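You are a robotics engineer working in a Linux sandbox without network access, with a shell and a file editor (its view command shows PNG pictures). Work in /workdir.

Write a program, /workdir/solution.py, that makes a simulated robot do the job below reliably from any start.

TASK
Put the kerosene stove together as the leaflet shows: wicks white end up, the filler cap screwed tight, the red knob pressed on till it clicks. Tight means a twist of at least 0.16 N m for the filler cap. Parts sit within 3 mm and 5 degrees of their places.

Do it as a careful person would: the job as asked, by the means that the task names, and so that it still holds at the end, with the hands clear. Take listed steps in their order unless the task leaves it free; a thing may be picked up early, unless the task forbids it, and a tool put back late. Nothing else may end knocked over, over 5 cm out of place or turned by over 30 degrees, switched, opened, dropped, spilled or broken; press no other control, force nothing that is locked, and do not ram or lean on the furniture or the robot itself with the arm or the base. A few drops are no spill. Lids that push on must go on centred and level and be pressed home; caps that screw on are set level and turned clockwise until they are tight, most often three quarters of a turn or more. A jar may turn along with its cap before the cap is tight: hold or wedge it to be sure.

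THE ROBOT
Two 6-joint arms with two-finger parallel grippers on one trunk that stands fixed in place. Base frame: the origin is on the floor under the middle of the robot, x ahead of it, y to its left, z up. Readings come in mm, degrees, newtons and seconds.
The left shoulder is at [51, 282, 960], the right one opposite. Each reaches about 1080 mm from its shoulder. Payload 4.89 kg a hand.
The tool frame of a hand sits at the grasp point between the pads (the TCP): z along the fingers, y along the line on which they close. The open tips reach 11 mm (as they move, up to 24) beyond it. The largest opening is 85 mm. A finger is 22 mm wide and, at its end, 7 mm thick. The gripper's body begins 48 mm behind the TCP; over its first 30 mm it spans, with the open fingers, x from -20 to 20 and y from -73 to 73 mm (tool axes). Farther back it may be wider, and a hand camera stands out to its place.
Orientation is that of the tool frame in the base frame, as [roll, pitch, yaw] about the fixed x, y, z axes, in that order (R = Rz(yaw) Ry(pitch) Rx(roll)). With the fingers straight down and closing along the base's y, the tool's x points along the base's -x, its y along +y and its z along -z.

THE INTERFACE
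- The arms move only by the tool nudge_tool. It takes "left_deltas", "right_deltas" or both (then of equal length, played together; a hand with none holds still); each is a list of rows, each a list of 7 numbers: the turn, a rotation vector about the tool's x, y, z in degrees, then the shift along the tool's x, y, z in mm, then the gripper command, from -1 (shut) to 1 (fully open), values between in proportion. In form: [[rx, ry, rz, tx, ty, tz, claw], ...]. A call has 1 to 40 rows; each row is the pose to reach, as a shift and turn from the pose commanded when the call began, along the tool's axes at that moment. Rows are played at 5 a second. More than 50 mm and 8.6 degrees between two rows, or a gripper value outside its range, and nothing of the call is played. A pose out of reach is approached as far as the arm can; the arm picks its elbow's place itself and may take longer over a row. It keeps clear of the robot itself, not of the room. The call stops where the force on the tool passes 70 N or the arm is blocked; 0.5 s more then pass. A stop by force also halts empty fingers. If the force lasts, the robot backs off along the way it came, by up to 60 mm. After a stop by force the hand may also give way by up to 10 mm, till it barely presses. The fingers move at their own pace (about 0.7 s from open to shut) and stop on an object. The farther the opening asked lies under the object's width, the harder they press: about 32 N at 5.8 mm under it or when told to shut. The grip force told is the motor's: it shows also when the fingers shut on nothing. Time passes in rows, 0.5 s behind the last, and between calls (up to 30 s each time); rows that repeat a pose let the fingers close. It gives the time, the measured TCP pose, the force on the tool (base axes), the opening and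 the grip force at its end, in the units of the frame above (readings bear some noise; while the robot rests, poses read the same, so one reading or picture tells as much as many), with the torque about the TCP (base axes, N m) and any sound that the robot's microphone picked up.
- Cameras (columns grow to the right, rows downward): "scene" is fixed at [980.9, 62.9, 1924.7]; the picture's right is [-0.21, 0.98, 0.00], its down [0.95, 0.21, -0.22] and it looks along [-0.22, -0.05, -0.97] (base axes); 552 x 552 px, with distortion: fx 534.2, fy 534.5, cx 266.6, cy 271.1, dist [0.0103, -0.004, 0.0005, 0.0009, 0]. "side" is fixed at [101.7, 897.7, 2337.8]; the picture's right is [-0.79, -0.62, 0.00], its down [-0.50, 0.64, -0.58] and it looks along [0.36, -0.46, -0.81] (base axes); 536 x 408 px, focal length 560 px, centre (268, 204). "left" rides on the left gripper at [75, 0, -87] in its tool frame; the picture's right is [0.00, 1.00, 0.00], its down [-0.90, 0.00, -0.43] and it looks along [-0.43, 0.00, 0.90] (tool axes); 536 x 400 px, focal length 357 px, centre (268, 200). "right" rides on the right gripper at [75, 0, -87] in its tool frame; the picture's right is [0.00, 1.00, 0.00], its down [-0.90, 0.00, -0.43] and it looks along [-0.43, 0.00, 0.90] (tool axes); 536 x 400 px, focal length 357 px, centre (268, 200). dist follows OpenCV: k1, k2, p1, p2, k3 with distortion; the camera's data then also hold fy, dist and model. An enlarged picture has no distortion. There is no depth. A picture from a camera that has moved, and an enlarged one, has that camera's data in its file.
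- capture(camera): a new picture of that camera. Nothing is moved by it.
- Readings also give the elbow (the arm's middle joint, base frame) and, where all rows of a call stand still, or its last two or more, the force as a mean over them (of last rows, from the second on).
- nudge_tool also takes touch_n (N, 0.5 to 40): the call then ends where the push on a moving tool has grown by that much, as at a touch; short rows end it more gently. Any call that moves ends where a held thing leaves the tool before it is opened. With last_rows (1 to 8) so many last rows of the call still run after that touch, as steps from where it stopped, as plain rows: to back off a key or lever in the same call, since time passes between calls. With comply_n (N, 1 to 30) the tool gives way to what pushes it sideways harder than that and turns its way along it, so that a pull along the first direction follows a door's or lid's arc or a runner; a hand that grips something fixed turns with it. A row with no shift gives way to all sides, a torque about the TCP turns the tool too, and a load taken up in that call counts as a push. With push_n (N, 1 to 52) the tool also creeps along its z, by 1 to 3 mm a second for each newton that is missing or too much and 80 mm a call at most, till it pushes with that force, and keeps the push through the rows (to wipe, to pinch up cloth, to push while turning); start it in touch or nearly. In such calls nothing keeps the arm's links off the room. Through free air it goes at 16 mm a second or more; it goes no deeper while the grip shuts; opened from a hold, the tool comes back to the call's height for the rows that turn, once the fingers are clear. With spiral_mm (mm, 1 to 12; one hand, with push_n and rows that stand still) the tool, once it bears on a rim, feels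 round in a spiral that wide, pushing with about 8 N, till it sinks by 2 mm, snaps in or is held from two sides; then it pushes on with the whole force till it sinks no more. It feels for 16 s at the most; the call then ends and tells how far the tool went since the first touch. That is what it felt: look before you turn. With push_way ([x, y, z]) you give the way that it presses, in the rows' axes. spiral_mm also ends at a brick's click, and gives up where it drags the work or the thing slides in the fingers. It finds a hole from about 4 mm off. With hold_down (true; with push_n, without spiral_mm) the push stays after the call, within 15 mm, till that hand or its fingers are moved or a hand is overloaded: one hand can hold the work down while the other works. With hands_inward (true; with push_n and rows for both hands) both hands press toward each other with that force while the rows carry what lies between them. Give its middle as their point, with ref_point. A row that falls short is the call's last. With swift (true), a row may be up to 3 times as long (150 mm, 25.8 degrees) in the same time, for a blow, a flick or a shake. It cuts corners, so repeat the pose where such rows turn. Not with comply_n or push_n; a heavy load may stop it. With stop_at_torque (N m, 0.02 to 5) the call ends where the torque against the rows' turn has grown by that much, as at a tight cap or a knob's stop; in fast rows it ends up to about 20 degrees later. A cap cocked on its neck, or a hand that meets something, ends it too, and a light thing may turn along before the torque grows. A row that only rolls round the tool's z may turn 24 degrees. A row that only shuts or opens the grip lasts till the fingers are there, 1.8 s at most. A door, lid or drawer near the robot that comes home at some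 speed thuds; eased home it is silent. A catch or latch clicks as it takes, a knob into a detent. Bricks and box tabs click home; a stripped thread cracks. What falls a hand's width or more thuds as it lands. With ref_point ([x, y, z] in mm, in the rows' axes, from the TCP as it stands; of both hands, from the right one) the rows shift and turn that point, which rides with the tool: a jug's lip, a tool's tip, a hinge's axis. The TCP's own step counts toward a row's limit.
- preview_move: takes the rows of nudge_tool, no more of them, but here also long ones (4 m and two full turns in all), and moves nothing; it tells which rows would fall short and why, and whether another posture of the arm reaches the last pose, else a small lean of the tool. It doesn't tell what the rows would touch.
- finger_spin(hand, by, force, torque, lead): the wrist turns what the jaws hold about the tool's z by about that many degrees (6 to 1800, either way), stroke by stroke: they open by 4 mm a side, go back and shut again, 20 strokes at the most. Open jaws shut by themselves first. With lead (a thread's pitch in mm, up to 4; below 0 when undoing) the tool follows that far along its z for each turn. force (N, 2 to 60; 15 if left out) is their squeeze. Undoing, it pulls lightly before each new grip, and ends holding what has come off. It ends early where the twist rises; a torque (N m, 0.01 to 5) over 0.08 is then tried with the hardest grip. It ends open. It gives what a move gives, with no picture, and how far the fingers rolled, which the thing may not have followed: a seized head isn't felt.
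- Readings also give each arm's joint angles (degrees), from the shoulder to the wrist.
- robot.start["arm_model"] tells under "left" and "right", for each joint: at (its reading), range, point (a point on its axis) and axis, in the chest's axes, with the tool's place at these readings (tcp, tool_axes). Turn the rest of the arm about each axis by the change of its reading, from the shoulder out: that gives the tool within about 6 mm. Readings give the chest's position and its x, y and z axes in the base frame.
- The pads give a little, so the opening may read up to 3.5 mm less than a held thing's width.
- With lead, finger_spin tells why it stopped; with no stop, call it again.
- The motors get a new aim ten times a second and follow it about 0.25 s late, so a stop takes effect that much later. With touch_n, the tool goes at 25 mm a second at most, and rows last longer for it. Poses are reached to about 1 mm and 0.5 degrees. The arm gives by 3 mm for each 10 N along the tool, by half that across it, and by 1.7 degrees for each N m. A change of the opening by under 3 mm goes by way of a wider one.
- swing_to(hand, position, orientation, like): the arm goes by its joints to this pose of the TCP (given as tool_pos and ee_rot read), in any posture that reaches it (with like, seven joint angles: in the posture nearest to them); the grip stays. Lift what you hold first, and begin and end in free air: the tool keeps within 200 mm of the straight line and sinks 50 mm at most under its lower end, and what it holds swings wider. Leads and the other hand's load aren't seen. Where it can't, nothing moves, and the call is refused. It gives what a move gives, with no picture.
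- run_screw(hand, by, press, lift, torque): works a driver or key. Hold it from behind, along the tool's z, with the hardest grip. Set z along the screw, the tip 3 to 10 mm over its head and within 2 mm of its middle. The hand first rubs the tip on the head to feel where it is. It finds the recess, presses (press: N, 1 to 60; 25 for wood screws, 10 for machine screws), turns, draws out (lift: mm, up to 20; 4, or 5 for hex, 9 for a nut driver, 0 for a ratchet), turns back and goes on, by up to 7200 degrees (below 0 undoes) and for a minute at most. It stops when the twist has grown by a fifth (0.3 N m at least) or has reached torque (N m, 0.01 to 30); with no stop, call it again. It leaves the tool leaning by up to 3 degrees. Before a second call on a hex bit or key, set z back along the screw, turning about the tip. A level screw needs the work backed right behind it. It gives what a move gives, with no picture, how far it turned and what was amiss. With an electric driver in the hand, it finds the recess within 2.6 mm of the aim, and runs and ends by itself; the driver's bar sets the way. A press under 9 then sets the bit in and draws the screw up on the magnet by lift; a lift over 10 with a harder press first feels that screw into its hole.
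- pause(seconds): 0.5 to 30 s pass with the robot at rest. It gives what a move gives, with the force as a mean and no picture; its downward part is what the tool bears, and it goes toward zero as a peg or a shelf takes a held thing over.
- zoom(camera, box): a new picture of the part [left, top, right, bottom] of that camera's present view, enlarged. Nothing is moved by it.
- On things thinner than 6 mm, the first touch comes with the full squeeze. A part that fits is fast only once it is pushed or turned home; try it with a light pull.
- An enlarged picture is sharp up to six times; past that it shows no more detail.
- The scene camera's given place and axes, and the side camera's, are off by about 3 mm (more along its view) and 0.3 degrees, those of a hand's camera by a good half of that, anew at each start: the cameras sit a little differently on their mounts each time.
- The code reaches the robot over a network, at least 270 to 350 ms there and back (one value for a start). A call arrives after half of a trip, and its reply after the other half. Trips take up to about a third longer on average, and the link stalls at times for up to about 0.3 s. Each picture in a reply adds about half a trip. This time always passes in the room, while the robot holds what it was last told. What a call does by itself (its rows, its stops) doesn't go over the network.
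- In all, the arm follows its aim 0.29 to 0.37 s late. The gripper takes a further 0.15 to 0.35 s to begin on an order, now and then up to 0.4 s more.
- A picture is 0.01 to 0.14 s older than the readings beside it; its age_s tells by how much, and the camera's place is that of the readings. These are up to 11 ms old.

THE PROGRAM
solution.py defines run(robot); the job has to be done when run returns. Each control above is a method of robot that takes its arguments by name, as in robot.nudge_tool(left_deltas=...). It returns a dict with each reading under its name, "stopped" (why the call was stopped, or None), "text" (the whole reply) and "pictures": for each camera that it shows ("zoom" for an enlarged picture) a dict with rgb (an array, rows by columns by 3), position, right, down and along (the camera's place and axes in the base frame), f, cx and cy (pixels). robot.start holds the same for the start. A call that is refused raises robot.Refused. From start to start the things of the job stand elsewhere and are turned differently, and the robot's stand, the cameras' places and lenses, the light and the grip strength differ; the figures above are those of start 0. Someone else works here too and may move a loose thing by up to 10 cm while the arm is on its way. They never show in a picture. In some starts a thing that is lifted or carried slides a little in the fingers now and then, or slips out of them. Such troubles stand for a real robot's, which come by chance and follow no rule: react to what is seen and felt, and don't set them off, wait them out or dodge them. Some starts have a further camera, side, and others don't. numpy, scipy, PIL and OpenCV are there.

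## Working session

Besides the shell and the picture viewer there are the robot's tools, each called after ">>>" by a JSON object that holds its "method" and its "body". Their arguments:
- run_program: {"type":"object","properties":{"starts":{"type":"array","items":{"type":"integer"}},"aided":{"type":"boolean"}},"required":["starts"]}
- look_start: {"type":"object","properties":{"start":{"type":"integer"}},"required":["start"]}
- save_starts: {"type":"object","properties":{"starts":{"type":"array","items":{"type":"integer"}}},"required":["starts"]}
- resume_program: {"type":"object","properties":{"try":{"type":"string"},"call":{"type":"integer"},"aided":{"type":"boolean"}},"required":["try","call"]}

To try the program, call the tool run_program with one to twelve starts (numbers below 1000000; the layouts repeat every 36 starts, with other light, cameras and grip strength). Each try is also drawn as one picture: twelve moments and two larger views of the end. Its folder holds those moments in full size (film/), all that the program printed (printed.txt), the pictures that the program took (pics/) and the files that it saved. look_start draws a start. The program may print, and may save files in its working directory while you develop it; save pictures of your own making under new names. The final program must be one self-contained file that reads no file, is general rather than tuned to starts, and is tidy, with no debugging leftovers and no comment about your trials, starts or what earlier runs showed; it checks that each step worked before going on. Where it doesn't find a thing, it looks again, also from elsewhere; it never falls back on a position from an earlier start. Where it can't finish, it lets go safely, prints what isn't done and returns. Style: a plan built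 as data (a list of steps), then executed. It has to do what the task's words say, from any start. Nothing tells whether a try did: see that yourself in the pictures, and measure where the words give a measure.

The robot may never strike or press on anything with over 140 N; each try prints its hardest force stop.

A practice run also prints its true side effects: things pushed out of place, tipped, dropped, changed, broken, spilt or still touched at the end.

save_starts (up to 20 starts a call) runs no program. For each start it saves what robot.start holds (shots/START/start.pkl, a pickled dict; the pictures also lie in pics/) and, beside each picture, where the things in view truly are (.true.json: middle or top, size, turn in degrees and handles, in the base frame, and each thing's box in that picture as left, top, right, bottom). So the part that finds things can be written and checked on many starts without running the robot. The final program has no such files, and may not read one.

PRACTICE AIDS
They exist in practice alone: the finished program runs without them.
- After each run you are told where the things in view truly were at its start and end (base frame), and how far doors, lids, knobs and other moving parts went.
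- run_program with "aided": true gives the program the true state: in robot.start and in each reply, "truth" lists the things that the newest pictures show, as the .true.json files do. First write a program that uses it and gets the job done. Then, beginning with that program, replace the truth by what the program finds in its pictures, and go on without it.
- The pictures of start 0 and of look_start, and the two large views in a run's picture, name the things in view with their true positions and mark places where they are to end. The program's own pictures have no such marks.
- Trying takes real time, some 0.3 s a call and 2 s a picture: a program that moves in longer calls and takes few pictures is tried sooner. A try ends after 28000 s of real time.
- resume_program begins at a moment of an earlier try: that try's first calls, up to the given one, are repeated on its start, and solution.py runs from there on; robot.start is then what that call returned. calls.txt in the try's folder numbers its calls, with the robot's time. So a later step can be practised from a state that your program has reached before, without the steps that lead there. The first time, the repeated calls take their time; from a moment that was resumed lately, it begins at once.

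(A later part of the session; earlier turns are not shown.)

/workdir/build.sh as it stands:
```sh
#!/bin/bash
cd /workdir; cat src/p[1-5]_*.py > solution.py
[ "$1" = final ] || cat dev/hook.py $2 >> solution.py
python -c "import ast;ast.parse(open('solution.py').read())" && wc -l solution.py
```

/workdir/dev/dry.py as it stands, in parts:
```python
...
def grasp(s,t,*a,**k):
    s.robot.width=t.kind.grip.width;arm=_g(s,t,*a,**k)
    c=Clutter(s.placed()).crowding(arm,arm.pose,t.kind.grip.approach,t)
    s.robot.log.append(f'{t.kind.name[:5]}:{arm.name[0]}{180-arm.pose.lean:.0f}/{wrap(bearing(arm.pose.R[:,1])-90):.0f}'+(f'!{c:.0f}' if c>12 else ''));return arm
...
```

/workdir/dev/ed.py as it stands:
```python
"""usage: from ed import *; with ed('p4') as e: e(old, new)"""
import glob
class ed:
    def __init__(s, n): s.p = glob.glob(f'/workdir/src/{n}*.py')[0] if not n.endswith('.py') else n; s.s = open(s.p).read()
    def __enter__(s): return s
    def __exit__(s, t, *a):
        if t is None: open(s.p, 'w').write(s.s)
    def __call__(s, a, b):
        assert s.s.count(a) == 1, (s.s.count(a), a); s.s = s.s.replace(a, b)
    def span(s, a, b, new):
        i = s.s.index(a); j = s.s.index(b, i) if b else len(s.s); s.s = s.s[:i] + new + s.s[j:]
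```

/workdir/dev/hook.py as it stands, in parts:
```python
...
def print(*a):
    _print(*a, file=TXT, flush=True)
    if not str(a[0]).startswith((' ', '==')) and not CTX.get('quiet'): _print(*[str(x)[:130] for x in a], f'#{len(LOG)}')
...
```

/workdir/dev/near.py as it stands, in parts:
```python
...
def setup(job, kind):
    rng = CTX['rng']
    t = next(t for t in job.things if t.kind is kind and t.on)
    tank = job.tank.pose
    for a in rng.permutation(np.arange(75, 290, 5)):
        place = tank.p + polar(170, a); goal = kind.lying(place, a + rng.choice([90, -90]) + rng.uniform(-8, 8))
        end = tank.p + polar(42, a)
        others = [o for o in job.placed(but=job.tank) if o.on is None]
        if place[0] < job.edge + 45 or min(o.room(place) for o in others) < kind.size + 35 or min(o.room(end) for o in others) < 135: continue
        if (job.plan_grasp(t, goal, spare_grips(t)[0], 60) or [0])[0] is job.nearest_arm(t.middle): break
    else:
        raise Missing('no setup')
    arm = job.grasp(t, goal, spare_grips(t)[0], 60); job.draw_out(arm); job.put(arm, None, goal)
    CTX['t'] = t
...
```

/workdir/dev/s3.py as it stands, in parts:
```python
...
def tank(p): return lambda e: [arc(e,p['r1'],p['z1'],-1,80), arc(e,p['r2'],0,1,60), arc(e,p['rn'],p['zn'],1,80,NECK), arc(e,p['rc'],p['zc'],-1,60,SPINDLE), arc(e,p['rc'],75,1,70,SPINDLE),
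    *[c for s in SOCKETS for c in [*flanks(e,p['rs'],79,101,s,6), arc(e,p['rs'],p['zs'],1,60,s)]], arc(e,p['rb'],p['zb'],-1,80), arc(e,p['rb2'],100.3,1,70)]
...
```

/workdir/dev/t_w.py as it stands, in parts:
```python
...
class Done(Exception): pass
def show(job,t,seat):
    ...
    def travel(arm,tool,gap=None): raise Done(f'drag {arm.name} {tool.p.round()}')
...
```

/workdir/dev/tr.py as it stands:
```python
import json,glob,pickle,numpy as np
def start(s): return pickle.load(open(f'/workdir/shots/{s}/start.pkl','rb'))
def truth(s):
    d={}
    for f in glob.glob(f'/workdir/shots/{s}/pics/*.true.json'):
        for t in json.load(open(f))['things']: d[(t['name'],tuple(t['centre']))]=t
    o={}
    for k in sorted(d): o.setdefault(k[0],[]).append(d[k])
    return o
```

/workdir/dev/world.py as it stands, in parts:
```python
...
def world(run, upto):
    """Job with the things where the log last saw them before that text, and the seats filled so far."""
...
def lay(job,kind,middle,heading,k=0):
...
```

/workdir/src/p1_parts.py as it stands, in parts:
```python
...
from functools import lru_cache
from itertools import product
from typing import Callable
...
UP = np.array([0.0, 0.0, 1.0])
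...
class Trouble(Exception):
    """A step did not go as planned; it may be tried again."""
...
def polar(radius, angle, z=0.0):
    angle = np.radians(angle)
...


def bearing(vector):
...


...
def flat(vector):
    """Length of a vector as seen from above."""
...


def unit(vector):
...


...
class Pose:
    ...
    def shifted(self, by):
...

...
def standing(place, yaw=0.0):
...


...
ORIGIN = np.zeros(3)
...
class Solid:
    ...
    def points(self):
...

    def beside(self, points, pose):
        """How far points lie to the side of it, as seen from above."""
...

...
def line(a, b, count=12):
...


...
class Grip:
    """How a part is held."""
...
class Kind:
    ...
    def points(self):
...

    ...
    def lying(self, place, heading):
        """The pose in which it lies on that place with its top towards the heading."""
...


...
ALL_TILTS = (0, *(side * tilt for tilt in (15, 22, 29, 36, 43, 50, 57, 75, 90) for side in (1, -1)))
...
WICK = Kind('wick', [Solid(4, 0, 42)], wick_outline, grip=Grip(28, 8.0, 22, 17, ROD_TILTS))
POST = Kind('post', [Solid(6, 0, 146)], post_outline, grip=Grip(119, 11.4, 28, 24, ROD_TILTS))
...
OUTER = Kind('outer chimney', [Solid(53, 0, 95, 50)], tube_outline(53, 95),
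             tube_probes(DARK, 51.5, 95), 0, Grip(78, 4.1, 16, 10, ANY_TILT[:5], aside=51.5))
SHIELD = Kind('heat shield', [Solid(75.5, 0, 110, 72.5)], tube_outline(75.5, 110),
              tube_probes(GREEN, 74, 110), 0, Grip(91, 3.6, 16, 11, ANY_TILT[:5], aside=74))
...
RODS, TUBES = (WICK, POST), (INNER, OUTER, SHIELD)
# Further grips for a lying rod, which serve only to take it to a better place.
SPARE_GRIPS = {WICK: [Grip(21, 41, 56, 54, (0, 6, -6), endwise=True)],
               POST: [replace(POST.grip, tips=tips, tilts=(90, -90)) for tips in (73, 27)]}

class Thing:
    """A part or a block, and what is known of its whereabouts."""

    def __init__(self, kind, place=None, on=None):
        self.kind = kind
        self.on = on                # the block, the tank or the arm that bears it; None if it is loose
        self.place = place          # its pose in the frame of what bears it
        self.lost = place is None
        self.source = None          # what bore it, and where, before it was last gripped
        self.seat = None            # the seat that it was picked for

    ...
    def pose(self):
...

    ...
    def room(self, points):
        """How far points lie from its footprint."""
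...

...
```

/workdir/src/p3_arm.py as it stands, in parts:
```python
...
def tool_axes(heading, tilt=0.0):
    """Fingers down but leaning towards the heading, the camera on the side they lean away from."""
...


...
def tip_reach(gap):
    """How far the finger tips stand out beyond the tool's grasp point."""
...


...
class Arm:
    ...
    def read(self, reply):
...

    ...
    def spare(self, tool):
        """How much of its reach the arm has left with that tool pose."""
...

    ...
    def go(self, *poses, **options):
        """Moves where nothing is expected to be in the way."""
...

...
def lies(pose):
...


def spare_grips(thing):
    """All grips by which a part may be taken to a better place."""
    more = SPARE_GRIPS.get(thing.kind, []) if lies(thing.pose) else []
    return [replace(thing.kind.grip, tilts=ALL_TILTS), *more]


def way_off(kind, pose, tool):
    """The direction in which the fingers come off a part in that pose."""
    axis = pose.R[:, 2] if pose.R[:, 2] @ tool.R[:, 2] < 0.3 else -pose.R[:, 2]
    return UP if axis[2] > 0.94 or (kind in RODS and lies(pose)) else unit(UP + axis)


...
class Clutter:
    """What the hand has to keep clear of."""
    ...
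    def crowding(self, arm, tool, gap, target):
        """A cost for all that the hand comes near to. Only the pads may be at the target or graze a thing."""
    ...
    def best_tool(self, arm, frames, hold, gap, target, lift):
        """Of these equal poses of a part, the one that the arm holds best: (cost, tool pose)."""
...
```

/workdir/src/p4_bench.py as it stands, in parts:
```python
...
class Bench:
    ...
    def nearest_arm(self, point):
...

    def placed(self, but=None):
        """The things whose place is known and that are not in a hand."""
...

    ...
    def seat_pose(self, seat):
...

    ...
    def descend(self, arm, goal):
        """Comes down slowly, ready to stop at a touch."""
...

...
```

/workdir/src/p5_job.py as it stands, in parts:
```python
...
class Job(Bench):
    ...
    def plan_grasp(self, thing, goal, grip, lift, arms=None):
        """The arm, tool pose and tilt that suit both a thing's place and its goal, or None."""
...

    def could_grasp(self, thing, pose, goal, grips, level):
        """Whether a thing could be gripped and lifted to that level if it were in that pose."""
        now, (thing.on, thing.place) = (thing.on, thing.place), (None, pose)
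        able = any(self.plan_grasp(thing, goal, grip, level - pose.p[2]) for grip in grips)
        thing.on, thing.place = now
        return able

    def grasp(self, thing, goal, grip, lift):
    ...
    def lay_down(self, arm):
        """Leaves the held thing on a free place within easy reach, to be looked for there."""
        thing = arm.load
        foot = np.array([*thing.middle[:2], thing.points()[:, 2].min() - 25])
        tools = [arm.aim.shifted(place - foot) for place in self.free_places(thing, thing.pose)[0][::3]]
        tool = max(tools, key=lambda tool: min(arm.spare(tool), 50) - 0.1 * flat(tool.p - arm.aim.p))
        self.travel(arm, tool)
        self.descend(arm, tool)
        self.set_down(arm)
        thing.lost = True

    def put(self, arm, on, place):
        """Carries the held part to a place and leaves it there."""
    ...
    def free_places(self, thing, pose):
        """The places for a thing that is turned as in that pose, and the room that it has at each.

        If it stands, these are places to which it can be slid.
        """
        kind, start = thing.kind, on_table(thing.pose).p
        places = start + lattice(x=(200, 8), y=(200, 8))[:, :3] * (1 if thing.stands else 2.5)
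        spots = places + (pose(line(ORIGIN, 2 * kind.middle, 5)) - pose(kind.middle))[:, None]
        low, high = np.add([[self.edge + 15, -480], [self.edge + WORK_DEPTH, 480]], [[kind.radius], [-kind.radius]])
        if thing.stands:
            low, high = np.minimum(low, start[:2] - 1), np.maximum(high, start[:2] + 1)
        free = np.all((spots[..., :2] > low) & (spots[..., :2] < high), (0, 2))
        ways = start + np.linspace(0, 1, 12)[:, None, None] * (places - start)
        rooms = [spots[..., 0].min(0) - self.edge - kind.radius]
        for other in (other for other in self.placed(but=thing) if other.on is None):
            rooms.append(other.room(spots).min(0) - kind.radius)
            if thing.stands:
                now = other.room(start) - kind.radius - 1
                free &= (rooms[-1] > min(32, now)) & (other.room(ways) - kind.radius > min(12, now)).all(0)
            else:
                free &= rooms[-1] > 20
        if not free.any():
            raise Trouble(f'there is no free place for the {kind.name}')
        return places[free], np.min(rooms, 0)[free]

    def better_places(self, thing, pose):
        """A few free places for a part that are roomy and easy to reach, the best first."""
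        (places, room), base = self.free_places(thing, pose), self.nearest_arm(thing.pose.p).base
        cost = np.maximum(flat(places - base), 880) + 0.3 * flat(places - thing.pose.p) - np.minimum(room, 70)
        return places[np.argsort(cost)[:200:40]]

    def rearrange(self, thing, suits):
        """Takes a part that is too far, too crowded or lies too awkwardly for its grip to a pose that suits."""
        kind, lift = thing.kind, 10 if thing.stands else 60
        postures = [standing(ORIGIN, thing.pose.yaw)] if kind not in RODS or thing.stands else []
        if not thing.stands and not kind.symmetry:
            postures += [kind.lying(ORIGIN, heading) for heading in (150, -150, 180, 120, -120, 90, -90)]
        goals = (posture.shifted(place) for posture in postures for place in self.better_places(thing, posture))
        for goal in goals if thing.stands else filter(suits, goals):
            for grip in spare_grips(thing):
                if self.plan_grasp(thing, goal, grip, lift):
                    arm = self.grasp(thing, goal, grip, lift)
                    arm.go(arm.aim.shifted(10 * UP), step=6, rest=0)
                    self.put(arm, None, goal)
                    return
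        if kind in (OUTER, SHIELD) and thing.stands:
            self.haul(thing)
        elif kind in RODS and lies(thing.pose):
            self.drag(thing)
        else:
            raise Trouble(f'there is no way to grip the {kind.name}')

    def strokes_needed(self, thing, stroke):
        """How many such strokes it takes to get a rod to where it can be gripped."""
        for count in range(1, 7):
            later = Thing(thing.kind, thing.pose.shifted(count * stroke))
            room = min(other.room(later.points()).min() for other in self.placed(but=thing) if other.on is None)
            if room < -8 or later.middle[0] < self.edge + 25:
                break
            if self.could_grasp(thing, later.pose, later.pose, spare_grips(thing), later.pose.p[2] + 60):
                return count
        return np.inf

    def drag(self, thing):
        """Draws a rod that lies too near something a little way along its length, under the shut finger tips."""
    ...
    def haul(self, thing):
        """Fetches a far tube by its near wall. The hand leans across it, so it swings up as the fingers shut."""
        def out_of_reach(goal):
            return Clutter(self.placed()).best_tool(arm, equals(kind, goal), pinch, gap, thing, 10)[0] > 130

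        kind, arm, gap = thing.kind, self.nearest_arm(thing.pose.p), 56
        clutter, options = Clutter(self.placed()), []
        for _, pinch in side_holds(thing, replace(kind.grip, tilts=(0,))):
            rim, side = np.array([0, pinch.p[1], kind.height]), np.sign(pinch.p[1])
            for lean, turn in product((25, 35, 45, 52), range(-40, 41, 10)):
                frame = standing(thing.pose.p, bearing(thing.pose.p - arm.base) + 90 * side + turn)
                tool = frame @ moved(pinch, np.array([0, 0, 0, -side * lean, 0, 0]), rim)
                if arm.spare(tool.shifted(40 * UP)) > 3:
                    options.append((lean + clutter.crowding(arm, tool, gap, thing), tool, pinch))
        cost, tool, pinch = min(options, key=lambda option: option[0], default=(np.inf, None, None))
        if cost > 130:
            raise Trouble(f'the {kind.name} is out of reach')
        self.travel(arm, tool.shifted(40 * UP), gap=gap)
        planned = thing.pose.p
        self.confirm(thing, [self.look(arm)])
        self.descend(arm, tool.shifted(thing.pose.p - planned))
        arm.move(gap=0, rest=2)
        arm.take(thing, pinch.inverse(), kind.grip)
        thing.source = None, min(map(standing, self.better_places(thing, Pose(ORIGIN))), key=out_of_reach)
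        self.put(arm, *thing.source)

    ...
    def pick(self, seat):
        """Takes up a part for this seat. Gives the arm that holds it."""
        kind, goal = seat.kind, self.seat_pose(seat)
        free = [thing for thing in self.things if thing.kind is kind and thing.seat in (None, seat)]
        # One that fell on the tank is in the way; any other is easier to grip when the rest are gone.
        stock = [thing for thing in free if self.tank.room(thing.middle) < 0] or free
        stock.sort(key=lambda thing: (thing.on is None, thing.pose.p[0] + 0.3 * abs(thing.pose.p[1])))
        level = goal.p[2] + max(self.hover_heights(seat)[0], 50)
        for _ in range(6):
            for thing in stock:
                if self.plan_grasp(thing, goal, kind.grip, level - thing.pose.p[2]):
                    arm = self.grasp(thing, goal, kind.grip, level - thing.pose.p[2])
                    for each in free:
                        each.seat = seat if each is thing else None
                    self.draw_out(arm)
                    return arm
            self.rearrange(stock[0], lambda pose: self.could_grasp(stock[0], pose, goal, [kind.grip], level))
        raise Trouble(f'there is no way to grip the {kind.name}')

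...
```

```bash
cd /workdir/dev && cat > /tmp/t.py <<'EOF'
import sys; sys.path.insert(0,'/workdir/dev')
from t_w import *
job,seat=world('43_12','no way to get at'); kind=WICK; t=lay(job,kind,(747.5,-156,744),-103)
arm=job.nearest_arm(t.middle); C=Clutter(job.placed())
for L in (30,-30):
    way=polar(L,bearing(t.pose.R[:,2])); print(way, job.strokes_needed(t,way))
    for n in (0.5,1,2):
        later=Thing(kind,t.pose.shifted(n*way)); print('  ',n,[(o.kind.name,o.room(later.points()).min().round()) for o in job.placed(but=t) if o.on is None and o.room(later.points()).min()<60],[job.could_grasp(t,later.pose,later.pose,[g],804) for g in spare_grips(t)])
    spot=t.middle+7*unit(way); frames=[standing(spot+4*UP,h) for h in range(0,360,10)]
    for tilt, offset in ((0, 0), (0, 5), (0, -5), (8, -5), (-8, 5), (14, -5), (-14, 5)):
        hold = Pose(ORIGIN, tool_axes(0, tilt)) @ Pose(-np.array([offset, 0, tip_reach(0)]))
        cost, tool = C.best_tool(arm, frames, hold, 0, t, 40); print('   ',tilt,offset,round(cost),round(C.crowding(arm,tool.shifted(way),0,t)))
EOF
python /tmp/t.py
```

```text
[ -6.75 -29.23   0.  ] inf
   0.5 [('wick block', np.float64(-9.0))] [False, False]
   1 [('wick block', np.float64(-16.0))] [False, False]
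   2 [('wick block', np.float64(-29.0))] [False, False]
    0 0 69 279
    0 5 55 274
    0 -5 71 278
    8 -5 80 276
    -8 5 54 274
    14 -5 81 276
    -14 5 58 276
[ 6.75 29.23  0.  ] inf
   0.5 [('tank', np.float64(30.0)), ('wick block', np.float64(3.0))] [False, False]
   1 [('tank', np.float64(15.0)), ('wick block', np.float64(10.0))] [False, False]
   2 [('tank', np.float64(-14.0)), ('wick block', np.float64(25.0))] [True, False]
    0 0 13 331
    0 5 7 292
    0 -5 23 280
    8 -5 30 0
    -8 5 11 278
    14 -5 35 1
    -14 5 13 546
```

```bash
cd /workdir && cat > /tmp/e4.py <<'EOF'
import sys; sys.path.insert(0,'/workdir/dev')
from ed import *
with ed('p1') as e:
    e.span("SPARE_GRIPS = {", "\n\nclass Thing", """SPARE_GRIPS = {WICK: [Grip(21, 41, 56, 54, (0, 6, -6), endwise=True),
                      *(Grip(tips, 8.0, 17, 17, (90, -90)) for tips in (14, 3, 39))],
               POST: [Grip(tips, 11.4, 22, 22, (90, -90)) for tips in (73, 27, 8, 132)]}
""")
with ed('p3') as e:
    e.span("def spare_grips(thing):", "def way_off", "")
with ed('p5') as e:
    e("def could_grasp(self, thing, pose, goal, grips, level):", "def could_grasp(self, thing, pose, goal, grip, level):")
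    e("""        able = any(self.plan_grasp(thing, goal, grip, level - pose.p[2]) for grip in grips)
        thing.on, thing.place = now
        return able
""", """        plan = self.plan_grasp(thing, goal, grip, level - pose.p[2])
        thing.on, thing.place = now
        return plan is not None

    def spare_grips(self, thing, pose):
        \"\"\"The grips by which a rod that lies in that pose could be lifted.\"\"\"
        grips, lifted = [replace(thing.kind.grip, tilts=ALL_TILTS), *SPARE_GRIPS[thing.kind]], pose.shifted(60 * UP)
        return [grip for grip in grips if self.could_grasp(thing, pose, lifted, grip, lifted.p[2])]
""")
    e("""        kind, lift = thing.kind, 10 if thing.stands else 60
""", """        kind, lift, lying_rod = thing.kind, 10 if thing.stands else 60, thing.kind in RODS and lies(thing.pose)
        grips = self.spare_grips(thing, thing.pose) if lying_rod else [replace(kind.grip, tilts=ALL_TILTS)]
""")
    e("            for grip in spare_grips(thing):\n", "            for grip in grips:\n")
    e("        elif kind in RODS and lies(thing.pose):\n            self.drag", "        elif lying_rod:\n            self.drag")
    e("            if self.could_grasp(thing, later.pose, later.pose, spare_grips(thing), later.pose.p[2] + 60):", "            if self.spare_grips(thing, later.pose):")
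    e("pose, goal, [kind.grip], level))", "pose, goal, kind.grip, level))")
EOF
python /tmp/e4.py; awk 'length>118{print FILENAME": "FNR}' src/*; sed -i 's/spare_grips(t)\[0\]/replace(kind.grip, tilts=ALL_TILTS)/g' dev/near.py; cd dev; cat > t_mc.py <<'EOF'
from t_w import *
import collections
kind=dict(w=WICK,p=POST)[sys.argv[1]]; rng=np.random.default_rng(1); C=collections.Counter()
runs=[f'42_{s}' for s in (217,224,225,226,227,228,229,230,231,232,233,234)]; t0=time.time()
while time.time()-t0<480:
    run=rng.choice(runs); k=rng.integers(1,9 if kind is WICK else 5)
    T=open(f'/workdir/runs/042_start{run[3:]}/log.txt').read(); i=T.index(f'== put {kind.name} {k} in'); i=T.index('\n',i)
    job,seat=world(run,T[i:i+80])
    block=job.things[3 if kind is WICK else 4]
    while True:
        share=rng.choice([0,rng.random()]); mid=block.pose.p+share*(job.tank.pose.p-block.pose.p)+[*rng.normal(0,55,2),kind.radius]; head=rng.uniform(-180,180)
        t=lay(job,kind,mid,head); pts=t.pose(line(ORIGIN,2*kind.middle,20))
        room=min(s.beside(pts,o.pose).min() for o in job.placed(but=t) if o.on is None for s in o.kind.solids)-kind.radius
        if room>-2 and mid[0]>job.edge+10: break
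    r=show(job,t,seat); C[' '.join(r.split()[:3 if 'tips' in r else 1])]+=1
    if not r.startswith(('direct','spare')): print(run,k,mid.round(),round(head),'room',round(room),r,flush=True)
print(C)
EOF
python t_mc.py w > /tmp/w.txt 2>&1 & python t_mc.py p > /tmp/p.txt 2>&1; wait; cat /tmp/w.txt /tmp/p.txt
```

```text
42_231 6 [693. -36. 744.] -46 room -1 there is no way to get at the wick 35s
42_228 1 [ 728. -106.  744.] -173 room 5 drag right [ 723. -102.  802.] 23s
42_217 5 [ 976. -165.  744.] -12 room 35 drag right [ 958. -150.  799.] 23s
42_224 8 [872. -87. 744.] 77 room 10 there is no way to get at the wick 25s
42_231 5 [690. -81. 744.] 1 room 12 drag right [685. -77. 802.] 28s
42_217 1 [ 852. -314.  744.] -77 room 0 drag right [ 859. -321.  802.] 13s
42_231 2 [ 844. -120.  744.] -133 room 20 drag right [ 852. -118.  802.] 19s
42_228 5 [ 806. -155.  744.] -65 room 19 drag right [ 797. -164.  801.] 26s
42_230 2 [688. -81. 744.] 133 room 3 there is no way to get at the wick 19s
42_230 1 [793. -84. 744.] -178 room 10 drag right [800. -97. 801.] 17s
42_231 7 [ 817. -202.  744.] 37 room 7 drag right [ 817. -223.  799.] 24s
42_225 1 [741. -23. 744.] -30 room -2 drag right [745. -38. 801.] 15s
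Counter({'direct tips 28': 40, 'spare tips 21': 27, 'spare tips 28': 23, 'drag': 9, 'spare tips 14': 5, 'there': 3, 'spare tips 3': 1})
42_229 2 [786. 179. 746.] 10 room 15 drag left [761. 179. 806.] 8s
42_232 1 [814. 196. 746.] 1 room 0 drag left [840. 201. 806.] 9s
42_227 1 [858. 206. 746.] -24 room 9 there is no way to get at the post 11s
42_230 3 [768. 203. 746.] 21 room 20 drag left [789. 217. 806.] 10s
42_233 2 [762. 241. 746.] 166 room 2 drag left [736. 260. 805.] 11s
42_227 1 [790. 325. 746.] -95 room 18 drag left [792. 303. 806.] 10s
42_232 2 [739. 277. 746.] -102 room 5 drag left [738. 301. 806.] 7s
42_217 2 [763. 119. 746.] -163 room 14 drag left [738. 117. 806.] 9s
42_232 4 [720. 217. 746.] -143 room 8 drag left [742. 228. 806.] 9s
42_224 4 [687. 663. 746.] 133 room 23 there is no way to get at the post 10s
42_217 3 [788. 120. 746.] -164 room 7 drag left [812. 132. 806.] 10s
42_225 2 [708. 265. 746.] 160 room 2 drag left [685. 269. 806.] 13s
42_234 3 [809.  66. 746.] 39 room 15 drag left [785.  53. 806.] 8s
42_232 1 [660. 136. 746.] -112 room 1 drag left [634. 120. 803.] 11s
42_227 4 [832. 231. 746.] -14 room 13 drag left [853. 238. 805.] 8s
42_224 1 [777. 583. 746.] 106 room 0 there is no way to get at the post 10s
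42_227 2 [807. 288. 746.] -46 room -1 drag left [828. 271. 806.] 7s
42_226 3 [731. 226. 746.] 91 room 0 drag left [736. 201. 806.] 12s
42_232 4 [666. 502. 746.] 27 room 62 drag left [649. 492. 806.] 4s
42_231 2 [749. 527. 746.] -101 room 11 drag left [750. 533. 803.] 8s
42_217 4 [680. 278. 746.] 94 room -1 drag left [673. 303. 806.] 9s
42_228 1 [744. 159. 746.] 19 room 13 drag left [719. 156. 806.] 10s
42_230 3 [864. 166. 746.] 140 room -2 drag left [850. 193. 805.] 14s
42_229 3 [656.  33. 746.] 81 room 13 drag left [648.   9. 806.] 11s
42_224 1 [812. 608. 746.] -161 room 9 there is no way to get at the post 7s
42_234 4 [1065.  -97.  746.] 98 room 6 there is no way to get at the post 9s
42_227 1 [764. 269. 746.] -128 room 2 there is no way to get at the post 9s
42_224 1 [626. 550. 746.] 105 room 16 drag left [628. 524. 806.] 5s
42_230 4 [700. 383. 746.] 89 room 4 drag left [696. 407. 806.] 9s
42_232 3 [639. 316. 746.] -88 room 7 drag left [635. 292. 806.] 6s
42_232 3 [727. 207. 746.] -176 room 10 drag left [705. 201. 806.] 9s
42_217 3 [723.  80. 746.] -135 room -1 drag left [692.  74. 803.] 11s
42_224 4 [895. 147. 746.] -47 room 6 drag left [881. 169. 806.] 11s
42_232 1 [747. 302. 746.] 101 room 13 drag left [757. 278. 806.] 9s
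42_226 1 [739. 262. 746.] 86 room 4 drag left [752. 249. 803.] 9s
42_231 2 [792. 183. 746.] -166 room 12 drag left [815. 194. 806.] 10s
Counter({'direct tips 119': 72, 'drag': 30, 'spare tips 119': 27, 'spare tips 73': 17, 'spare tips 27': 12, 'spare tips 8': 10, 'there': 6, 'spare tips 132': 1})
```

```bash
cd /workdir/dev && cat > /tmp/t.py <<'EOF'
import sys; sys.path.insert(0,'/workdir/dev')
from t_w import *
def W(run,kind,k):
    T=open(f'/workdir/runs/042_start{run[3:]}/log.txt').read(); i=T.index(f'== put {kind.name} {k} in'); i=T.index('\n',i)
    return world(run,T[i:i+80])
for run,kind,k,mid,head in [('42_232',POST,4,(666,502,746),27),('42_217',WICK,5,(976,-165,744),-12),('42_230',POST,3,(768,203,746),21)]:
    job,seat=W(run,kind,k); t=lay(job,kind,mid,head); goal=job.seat_pose(seat)
    print(run,seat.kind.name,job.edge,job.tank.pose.p,[g.tips for g in job.spare_grips(t,t.pose)],[(o.kind.name,o.room(t.points()).min().round()) for o in job.placed(but=t) if o.on is None and o.room(t.points()).min()<60])
    for h in (150,-150,180,120,-120,90,-90):
        P=kind.lying(ORIGIN,h); print(h,[(p[:2].round().tolist(),job.could_grasp(t,P.shifted(p),goal,kind.grip,goal.p[2]+50)) for p in job.better_places(t,P)[:5]])
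EOF
python /tmp/t.py
```

```text
42_232 post 612.0 [773.6  66.5 740. ] [73, 27, 8] []
150 [([841.0, 209.0], True)]
-150 [([961.0, 209.0], False)]
180 [([721.0, 469.0], True)]
120 [([921.0, 129.0], True)]
-120 [([961.0, 169.0], False)]
90 [([941.0, 129.0], True), ([941.0, -31.0], False)]
-90 [([941.0, 129.0], False), ([941.0, -31.0], True)]
42_217 wick 652.0 [808.3 -18.  740. ] [] [('heat shield', np.float64(35.0))]
150 [([915.0, -161.0], False), ([755.0, -441.0], True), ([715.0, -361.0], True), ([815.0, 139.0], False), ([1035.0, 39.0], True)]
-150 [([895.0, -161.0], False), ([935.0, -401.0], True), ([995.0, -101.0], False), ([1015.0, -361.0], False), ([955.0, 99.0], False)]
180 [([915.0, -161.0], False), ([935.0, -381.0], True), ([755.0, -421.0], True), ([995.0, -41.0], False), ([955.0, 119.0], False)]
120 [([875.0, -181.0], False), ([995.0, -121.0], False), ([695.0, -441.0], True), ([975.0, 19.0], False), ([1035.0, 59.0], True)]
-120 [([895.0, -161.0], False), ([895.0, -381.0], False), ([995.0, -81.0], False), ([995.0, -1.0], False), ([1015.0, 99.0], False)]
90 [([875.0, -181.0], False), ([715.0, -161.0], False), ([735.0, -361.0], True), ([1035.0, -161.0], False), ([795.0, 199.0], False)]
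-90 [([875.0, -181.0], False), ([715.0, -161.0], True), ([735.0, -361.0], True), ([1035.0, -161.0], False), ([795.0, 199.0], False)]
42_230 post 656.0 [797.8  54.3 740. ] [] [('tank', np.float64(27.0)), ('pan support', np.float64(46.0))]
150 [([860.0, 217.0], True), ([920.0, -203.0], True), ([960.0, -243.0], True)]
-150 [([760.0, 217.0], False), ([1000.0, -43.0], False), ([840.0, -303.0], True), ([940.0, -303.0], True)]
180 [([780.0, 217.0], True), ([940.0, -183.0], True), ([940.0, -263.0], True)]
120 [([840.0, 257.0], False), ([1020.0, -3.0], False), ([960.0, -183.0], False), ([1000.0, -223.0], False)]
-120 [([1000.0, 137.0], False), ([1020.0, 177.0], False), ([820.0, -243.0], True), ([1000.0, -143.0], True), ([1000.0, -243.0], True)]
90 [([680.0, 237.0], False), ([1020.0, 137.0], False), ([680.0, -323.0], True), ([980.0, -143.0], False), ([820.0, -323.0], True)]
-90 [([680.0, 237.0], False), ([1020.0, 137.0], False), ([680.0, -323.0], True), ([980.0, -143.0], False), ([820.0, -323.0], False)]
```

```bash
cd /workdir && cat > /tmp/e5.py <<'EOF'
import sys; sys.path.insert(0,'/workdir/dev')
from ed import *
with ed('p1') as e:
    e("from itertools import product", "from itertools import chain, product")
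with ed('p5') as e:
    e("""        return places[np.argsort(cost)[:200:40]]
""", """        chosen = []
        for place in places[np.argsort(cost)]:
            if len(chosen) < 6 and all(flat(place - other) > 30 for other in chosen):
                chosen.append(place)
        return chosen
""")
    e.span("        goals = (posture.shifted(place)", "    def strokes_needed", """        goals = [posture.shifted(place) for posture in postures for place in self.better_places(thing, posture)]
        for goal in chain(filter(suits, goals), goals) if grips else ():
            for grip in grips:
                if self.plan_grasp(thing, goal, grip, lift):
                    arm = self.grasp(thing, goal, grip, lift)
                    arm.go(arm.aim.shifted(10 * UP), step=6, rest=0)
                    self.put(arm, None, goal)
                    return
        if kind in (OUTER, SHIELD) and thing.stands:
            self.haul(thing)
        elif lying_rod:
            self.drag(thing)
        else:
            raise Trouble(f'there is no way to grip the {kind.name}')

""")
    e("""        if not free.any():
            raise Trouble(f'there is no free place for the {kind.name}')
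""", "")
    e.span("        tools = [arm.aim.shifted(place - foot)", "        self.travel(arm, tool)\n        self.descend(arm, tool)", """        tools = [arm.aim.shifted(place - foot) for place in self.free_places(thing, thing.pose)[0]]
        if not tools:
            raise Trouble(f'there is no free place for the {thing.kind.name}')
        tool = max(tools, key=lambda tool: min(arm.spare(tool), 50) - 0.1 * flat(tool.p - arm.aim.p))
""")
    e("""        if cost > 130:
            raise Trouble(f'the {kind.name} is out of reach')""", """        if cost > 130:
            raise Trouble(f'the {kind.name} is out of reach')""")
    e("""        thing.source = None, min(map(standing, self.better_places(thing, Pose(ORIGIN))), key=out_of_reach)
""", """        goals = map(standing, self.better_places(thing, Pose(ORIGIN)))
        thing.source = None, min(goals, key=out_of_reach, default=thing.source[1])
""")
EOF
python /tmp/e5.py; awk 'length>118{print FILENAME": "FNR}' src/*; cd dev; sed -i 's/<480/<240/' t_mc.py; python t_mc.py w > /tmp/w.txt 2>&1 & python t_mc.py p > /tmp/p.txt 2>&1; wait; grep -v ' drag ' /tmp/w.txt /tmp/p.txt;  (timeout 560 python dry.py "range(0,10)" > /tmp/dry_a2.txt 2>&1 & timeout 560 python dry.py "range(10,20)" > /tmp/dry_b2.txt 2>&1; wait); diff <(cat /tmp/dry_a1.txt /tmp/dry_b1.txt | sed 's/ [0-9]*s$//') <(cat /tmp/dry_a2.txt /tmp/dry_b2.txt | sed 's/ [0-9]*s$//') | cut -c1-330
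```

```text
/tmp/w.txt:42_231 6 [693. -36. 744.] -46 room -1 there is no way to get at the wick 15s
/tmp/w.txt:42_224 8 [872. -87. 744.] 77 room 10 there is no way to get at the wick 4s
/tmp/w.txt:Counter({'direct tips 28': 33, 'spare tips 21': 21, 'spare tips 28': 16, 'drag': 6, 'spare tips 14': 5, 'there': 2, 'spare tips 3': 2})
/tmp/p.txt:42_227 1 [858. 206. 746.] -24 room 9 there is no way to get at the post 4s
/tmp/p.txt:42_224 4 [687. 663. 746.] 133 room 23 there is no way to get at the post 7s
/tmp/p.txt:42_224 1 [777. 583. 746.] 106 room 0 there is no way to get at the post 7s
/tmp/p.txt:42_224 1 [812. 608. 746.] -161 room 9 there is no way to get at the post 4s
/tmp/p.txt:Counter({'direct tips 119': 53, 'spare tips 119': 24, 'drag': 17, 'spare tips 73': 16, 'spare tips 27': 11, 'spare tips 8': 8, 'there': 4})
12c12
< 11 tank:l15/-20>-10[901.  -7.] tank:r15/20>30[901.  49.] red k:r0/-10>20 fille:l0/-20>-50 tank:l8/-20>-20[797.  81.] inner:r8/0>30 flame:l0/-30>-20 outer:r22/-10>20!18 heat :r29/-10>20!13 post:l0/-6>-20 post:l15/4>-20 post:l0/4>-10 post:l0/14>-10 pan s:l0/-12>-70 | rows 2010 calls 253 pics 63 spare 6
---
> 11 tank:l15/-20>-10[901.  -7.] tank:r15/20>30[901.  49.] red k:r0/-10>20 fille:l0/-20>-50 tank:l8/-20>-20[805.  81.] inner:r8/0>30 flame:l0/-30>-20 outer:r22/-10>20!18 heat :r29/-10>20!13 post:l0/-6>-20 post:l15/4>-20 post:l0/4>-10 post:l0/14>-10 pan s:l0/-12>-70 | rows 2001 calls 253 pics 63 spare 6
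15c15
< 14 tank:l15/-20>-10[887. -19.] red k:r0/-10>20 fille:l0/-20>-60 tank:r8/20>20[791.  53.] inner:r8/-10>20 flame:r8/0>20 outer:r8/-10>20!13 heat :r22/-10>20 post:l0/-3>-20 post:l15/7>-20 post:l0/7>-10 post:l0/17>-10 pan s:l0/3>10 | rows 2004 calls 248 pics 61 spare 5
---
> 14 tank:l15/-20>-10[887. -19.] red k:r0/-10>20 fille:l0/-20>-60 tank:r8/20>20[799.  53.] inner:r8/-10>20 flame:r8/0>20 outer:r8/-10>20!13 heat :r22/-10>20 post:l0/-3>-20 post:l15/7>-20 post:l0/7>-10 post:l0/17>-10 pan s:l0/3>10 | rows 2008 calls 248 pics 61 spare 5
```

```bash
cd /workdir && cat > /tmp/e6.py <<'EOF'
import sys; sys.path.insert(0,'/workdir/dev')
from ed import *
with ed('p5') as e:
    e("self.edge + 15, -480", "self.edge + 8, -480")
    e.span("        tools = [arm.aim.shifted(place - foot)", "        self.travel(arm, tool)\n        self.descend(arm, tool)", """        places, rooms = self.free_places(thing, thing.pose)
        if not len(places):
            raise Trouble(f'there is no free place for the {thing.kind.name}')
        spares = [arm.spare(arm.aim.shifted(place - foot)) for place in places]
        merits = 3 * np.minimum(spares, 50) + np.minimum(rooms, 50) - 0.2 * flat(places - foot)
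        tool = arm.aim.shifted(places[merits.argmax()] - foot)
""")
EOF
python /tmp/e6.py; awk 'length>118{print FILENAME": "FNR}' src/*; ./build.sh dev dev/inject.py
```

```text
2187 solution.py
```

>>> {"method": "run_program", "body": {"starts": [3,6,9,12,15,18]}}

```text
start 3: the program ran to its end; ended at 2339 s after 948 calls; force stops 0; side effects: none; picture: runs/045_start3/film.png
truly, at the start (base frame, mm): stove tank middle [865.0, -25.0, 794.0], turned 113.0 degrees; wick middle [688.0, -288.0, 766.0], turned -92.0 degrees; wick middle [686.0, -324.0, 766.0], turned -92.0 degrees; wick middle [685.0, -360.0, 766.0], turned -92.0 degrees; wick middle [684.0, -396.0, 766.0], turned -92.0 degrees; wick middle [726.0, -289.0, 766.0], turned -92.0 degrees; wick middle [724.0, -325.0, 766.0], turned -92.0 degrees; wick middle [723.0, -361.0, 766.0], turned -92.0 degrees; wick middle [722.0, -397.0, 766.0], turned -92.0 degrees; inner chimney middle [816.0, -592.0, 777.0], turned 171.0 degrees; outer chimney middle [937.0, -519.0, 787.0], turned 56.0 degrees; heat shield middle [962.0, -333.0, 795.0], turned -18.0 degrees; flame spreader middle [807.0, -312.0, 753.0], turned -85.0 degrees; stove post middle [699.0, 358.0, 818.0], turned -98.0 degrees; stove post middle [692.0, 313.0, 818.0], turned -98.0 degrees; stove post middle [686.0, 267.0, 818.0], turned -98.0 degrees
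truly, at the end (base frame, mm): stove tank middle [811.0, -10.0, 794.0], turned 114.0 degrees; wick middle [838.0, 18.0, 846.0], turned -67.0 degrees; wick middle [811.0, 28.0, 846.0], turned -87.0 degrees; wick middle [783.0, 16.0, 846.0], turned -16.0 degrees; wick middle [772.0, -11.0, 846.0], turned -35.0 degrees; wick middle [784.0, -38.0, 846.0], turned -126.0 degrees; wick middle [812.0, -50.0, 846.0], turned -26.0 degrees; wick middle [839.0, -37.0, 846.0], turned 32.0 degrees; wick middle [851.0, -9.0, 846.0], turned -4.0 degrees; inner chimney middle [811.0, -10.0, 877.0], turned -135.0 degrees; outer chimney middle [811.0, -11.0, 872.0], turned 89.0 degrees; heat shield middle [811.0, -10.0, 870.0], turned -14.0 degrees; flame spreader middle [811.0, -10.0, 920.0], turned -56.0 degrees; stove post middle [774.0, -105.0, 888.0], turned -127.0 degrees; stove post middle [841.0, 184.0, 746.0], turned 58.0 degrees; stove post middle [716.0, 27.0, 888.0], turned -141.0 degrees
FAILED put post 4 in
steps 23 failed 1

start 6: the program ran to its end; ended at 2855 s after 1203 calls; force stops 0; side effects: ks cap on the floor; picture: runs/045_start6/film.png
truly, at the start (base frame, mm): stove tank middle [908.0, 39.0, 794.0], turned -91.0 degrees; wick middle [702.0, -187.0, 766.0], turned -85.0 degrees; wick middle [705.0, -223.0, 766.0], turned -85.0 degrees; wick middle [708.0, -259.0, 766.0], turned -85.0 degrees; wick middle [711.0, -295.0, 766.0], turned -85.0 degrees; wick middle [740.0, -184.0, 766.0], turned -85.0 degrees; wick middle [743.0, -220.0, 766.0], turned -85.0 degrees; wick middle [746.0, -256.0, 766.0], turned -85.0 degrees; wick middle [749.0, -292.0, 766.0], turned -85.0 degrees; inner chimney middle [883.0, -417.0, 777.0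], turned 173.0 degrees; outer chimney middle [1028.0, -386.0, 787.0], turned 176.0 degrees; heat shield middle [960.0, -182.0, 795.0], turned -90.0 degrees; flame spreader middle [834.0, -199.0, 753.0], turned -104.0 degrees; stove post middle [746.0, 468.0, 818.0], turned -103.0 degrees; stove post middle [736.0, 423.0, 818.0], turned -103.0 degrees; stove post middle [726.0, 378.0, 818.0], turned -103.0 degrees
truly, at the end (base frame, mm): stove tank middle [815.0, 8.0, 794.0], turned -90.0 degrees; wick middle [779.0, -7.0, 846.0], turned -119.0 degrees; wick middle [830.0, -29.0, 846.0], turned -107.0 degrees; inner chimney middle [815.0, 8.0, 877.0], turned -162.0 degrees; outer chimney middle [815.0, 7.0, 872.0], turned -155.0 degrees; heat shield middle [815.0, 7.0, 870.0], turned -50.0 degrees; flame spreader middle [814.0, 9.0, 920.0], turned -84.0 degrees; stove post middle [802.0, 375.0, 746.0], turned 13.0 degrees; stove post middle [823.0, 241.0, 746.0], turned 27.0 degrees; stove post middle [887.0, -64.0, 888.0], turned -129.0 degrees; stove post middle [743.0, -64.0, 888.0], turned -139.0 degrees; pan support middle [932.0, 375.0, 751.0], turned -91.0 degrees; filler cap middle [338.0, 515.0, 8.0], turned 141.0 degrees; wick knob middle [714.0, 8.0, 831.0], turned 120.0 degrees; post block middle [731.0, 401.0, 755.0], turned -103.0 degrees; wick block middle [724.0, -239.0, 748.0], turned -87.0 degrees
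FAILED screw the filler cap on
FAILED put post 3 in
steps 19 failed 2

start 9: the program ran to its end; ended at 2482 s after 979 calls; force stops 0; side effects: ks inner on the floor; picture: runs/045_start9/film.png
truly, at the start (base frame, mm): stove tank middle [854.0, 89.0, 794.0], turned -91.0 degrees; wick middle [719.0, -79.0, 766.0], turned -104.0 degrees; wick middle [710.0, -114.0, 766.0], turned -104.0 degrees; wick middle [701.0, -149.0, 766.0], turned -104.0 degrees; wick middle [692.0, -184.0, 766.0], turned -104.0 degrees; wick middle [756.0, -89.0, 766.0], turned -104.0 degrees; wick middle [747.0, -123.0, 766.0], turned -104.0 degrees; wick middle [738.0, -158.0, 766.0], turned -104.0 degrees; wick middle [729.0, -193.0, 766.0], turned -104.0 degrees; inner chimney middle [652.0, -294.0, 777.0], turned 28.0 degrees; outer chimney middle [833.0, -417.0, 787.0], turned -68.0 degrees; heat shield middle [941.0, -171.0, 795.0], turned -77.0 degrees; flame spreader middle [774.0, -278.0, 753.0], turned -114.0 degrees; stove post middle [675.0, 462.0, 818.0], turned -88.0 degrees; stove post middle [676.0, 416.0, 818.0], turned -88.0 degrees; stove post middle [678.0, 370.0, 818.0], turned -88.0 degrees
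truly, at the end (base frame, mm): stove tank middle [752.0, 105.0, 794.0], turned -90.0 degrees; wick middle [716.0, 89.0, 846.0], turned -169.0 degrees; wick middle [716.0, 120.0, 846.0], turned -78.0 degrees; wick middle [738.0, 68.0, 846.0], turned -150.0 degrees; wick middle [767.0, 68.0, 846.0], turned -80.0 degrees; wick middle [788.0, 89.0, 846.0], turned -111.0 degrees; wick middle [788.0, 119.0, 846.0], turned -81.0 degrees; wick middle [767.0, 140.0, 846.0], turned -59.0 degrees; wick middle [738.0, 141.0, 846.0], turned -80.0 degrees; inner chimney middle [862.0, -264.0, 28.0], turned 98.0 degrees; outer chimney middle [833.0, -417.0, 787.0], turned -68.0 degrees; heat shield middle [941.0, -171.0, 795.0], turned -77.0 degrees; flame spreader middle [779.0, -278.0, 754.0], turned -104.0 degrees; stove post middle [675.0, 462.0, 818.0], turned -88.0 degrees; stove post middle [676.0, 416.0, 818.0], turned -88.0 degrees; stove post middle [678.0, 370.0, 818.0], turned -88.0 degrees
FAILED set the inner chimney on
FAILED set the flame spreader on
steps 14 failed 2

start 12: the program ran to its end; ended at 1443 s after 639 calls; force stops 0; side effects: none; picture: runs/045_start12/film.png
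truly, at the start (base frame, mm): stove tank middle [880.0, 42.0, 794.0], turned -87.0 degrees; wick middle [671.0, -151.0, 766.0], turned -79.0 degrees; wick middle [678.0, -186.0, 766.0], turned -79.0 degrees; wick middle [685.0, -222.0, 766.0], turned -79.0 degrees; wick middle [691.0, -257.0, 766.0], turned -79.0 degrees; wick middle [708.0, -144.0, 766.0], turned -79.0 degrees; wick middle [715.0, -179.0, 766.0], turned -79.0 degrees; wick middle [722.0, -214.0, 766.0], turned -79.0 degrees; wick middle [729.0, -250.0, 766.0], turned -79.0 degrees; inner chimney middle [780.0, -467.0, 777.0], turned 101.0 degrees; outer chimney middle [996.0, -366.0, 787.0], turned 79.0 degrees; heat shield middle [910.0, -182.0, 795.0], turned -90.0 degrees; flame spreader middle [811.0, -347.0, 753.0], turned -171.0 degrees; stove post middle [675.0, 470.0, 818.0], turned -93.0 degrees; stove post middle [672.0, 424.0, 818.0], turned -93.0 degrees; stove post middle [670.0, 379.0, 818.0], turned -93.0 degrees
truly, at the end (base frame, mm): stove tank middle [803.0, 26.0, 794.0], turned -87.0 degrees; wick middle [767.0, 10.0, 846.0], turned -67.0 degrees; wick middle [789.0, -10.0, 846.0], turned -43.0 degrees; wick middle [839.0, 43.0, 846.0], turned -16.0 degrees; wick middle [820.0, -9.0, 846.0], turned -55.0 degrees; wick middle [816.0, 63.0, 846.0], turned -85.0 degrees; inner chimney middle [803.0, 27.0, 877.0], turned 134.0 degrees; outer chimney middle [803.0, 25.0, 872.0], turned 101.0 degrees; heat shield middle [804.0, 25.0, 870.0], turned -67.0 degrees; flame spreader middle [804.0, 27.0, 920.0], turned -136.0 degrees; stove post middle [727.0, 95.0, 888.0], turned -126.0 degrees; stove post middle [871.0, 102.0, 888.0], turned -127.0 degrees; stove post middle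 [879.0, -42.0, 888.0], turned -118.0 degrees; stove post middle [735.0, -50.0, 888.0], turned -173.0 degrees; pan support middle [804.0, 26.0, 961.0], turned -177.0 degrees; filler cap middle [798.0, 127.0, 826.0], turned 159.0 degrees
steps 24 failed 0

start 15: the program ran to its end; ended at 2020 s after 898 calls; force stops 0; side effects: ks wick2 on the floor; picture: runs/045_start15/film.png
truly, at the start (base frame, mm): stove tank middle [864.0, 49.0, 794.0], turned -178.0 degrees; wick middle [659.0, -128.0, 766.0], turned -95.0 degrees; wick middle [655.0, -164.0, 766.0], turned -95.0 degrees; wick middle [652.0, -200.0, 766.0], turned -95.0 degrees; wick middle [649.0, -236.0, 766.0], turned -95.0 degrees; wick middle [696.0, -132.0, 766.0], turned -95.0 degrees; wick middle [693.0, -168.0, 766.0], turned -95.0 degrees; wick middle [690.0, -204.0, 766.0], turned -95.0 degrees; wick middle [686.0, -239.0, 766.0], turned -95.0 degrees; inner chimney middle [792.0, -171.0, 777.0], turned -72.0 degrees; outer chimney middle [1128.0, -305.0, 787.0], turned 146.0 degrees; heat shield middle [960.0, -179.0, 795.0], turned -91.0 degrees; flame spreader middle [782.0, -332.0, 753.0], turned -71.0 degrees; stove post middle [688.0, 504.0, 818.0], turned -93.0 degrees; stove post middle [685.0, 458.0, 818.0], turned -93.0 degrees; stove post middle [683.0, 412.0, 818.0], turned -93.0 degrees
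truly, at the end (base frame, mm): stove tank middle [757.0, 45.0, 794.0], turned -129.0 degrees; wick middle [720.0, 56.0, 846.0], turned -113.0 degrees; wick middle [723.0, 26.0, 846.0], turned -159.0 degrees; wick middle [255.0, -79.0, 4.0], turned -105.0 degrees; wick middle [795.0, 34.0, 846.0], turned -119.0 degrees; wick middle [791.0, 63.0, 846.0], turned -80.0 degrees; inner chimney middle [758.0, 45.0, 877.0], turned -55.0 degrees; outer chimney middle [759.0, 45.0, 872.0], turned -172.0 degrees; heat shield middle [758.0, 44.0, 870.0], turned -50.0 degrees; flame spreader middle [758.0, 46.0, 920.0], turned -51.0 degrees; stove post middle [747.0, 146.0, 888.0], turned -118.0 degrees; stove post middle [859.0, 55.0, 888.0], turned -107.0 degrees; stove post middle [768.0, -57.0, 888.0], turned -121.0 degrees; stove post middle [656.0, 34.0, 888.0], turned -118.0 degrees; pan support middle [758.0, 44.0, 961.0], turned 141.0 degrees; filler cap middle [821.0, 123.0, 826.0], turned -90.0 degrees
FAILED put wick 3 in
steps 23 failed 1

start 18: the program ran to its end; ended at 1386 s after 608 calls; force stops 0; side effects: none; picture: runs/045_start18/film.png
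truly, at the start (base frame, mm): stove tank middle [934.0, -67.0, 794.0], turned -86.0 degrees; wick middle [742.0, -251.0, 766.0], turned -98.0 degrees; wick middle [737.0, -287.0, 766.0], turned -98.0 degrees; wick middle [732.0, -322.0, 766.0], turned -98.0 degrees; wick middle [727.0, -358.0, 766.0], turned -98.0 degrees; wick middle [779.0, -256.0, 766.0], turned -98.0 degrees; wick middle [775.0, -292.0, 766.0], turned -98.0 degrees; wick middle [770.0, -327.0, 766.0], turned -98.0 degrees; wick middle [765.0, -363.0, 766.0], turned -98.0 degrees; inner chimney middle [772.0, -530.0, 777.0], turned -22.0 degrees; outer chimney middle [965.0, -478.0, 787.0], turned -17.0 degrees; heat shield middle [993.0, -310.0, 795.0], turned 83.0 degrees; flame spreader middle [734.0, -79.0, 753.0], turned -68.0 degrees; stove post middle [713.0, 348.0, 818.0], turned -89.0 degrees; stove post middle [715.0, 302.0, 818.0], turned -89.0 degrees; stove post middle [716.0, 256.0, 818.0], turned -89.0 degrees
truly, at the end (base frame, mm): stove tank middle [915.0, -22.0, 794.0], turned -52.0 degrees; wick middle [896.0, -56.0, 846.0], turned -139.0 degrees; wick middle [925.0, -59.0, 846.0], turned -133.0 degrees; wick middle [949.0, -42.0, 846.0], turned -31.0 degrees; wick middle [952.0, -12.0, 846.0], turned -72.0 degrees; wick middle [934.0, 12.0, 846.0], turned 179.0 degrees; wick middle [904.0, 15.0, 846.0], turned -73.0 degrees; wick middle [880.0, -3.0, 846.0], turned 21.0 degrees; wick middle [878.0, -32.0, 846.0], turned -114.0 degrees; inner chimney middle [916.0, -22.0, 877.0], turned -63.0 degrees; outer chimney middle [915.0, -21.0, 872.0], turned 21.0 degrees; heat shield middle [916.0, -22.0, 870.0], turned 101.0 degrees; flame spreader middle [915.0, -22.0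, 920.0], turned -70.0 degrees; stove post middle [814.0, -10.0, 888.0], turned -112.0 degrees; stove post middle [927.0, 80.0, 888.0], turned -103.0 degrees; stove post middle [1016.0, -35.0, 888.0], turned -112.0 degrees
steps 24 failed 0
```

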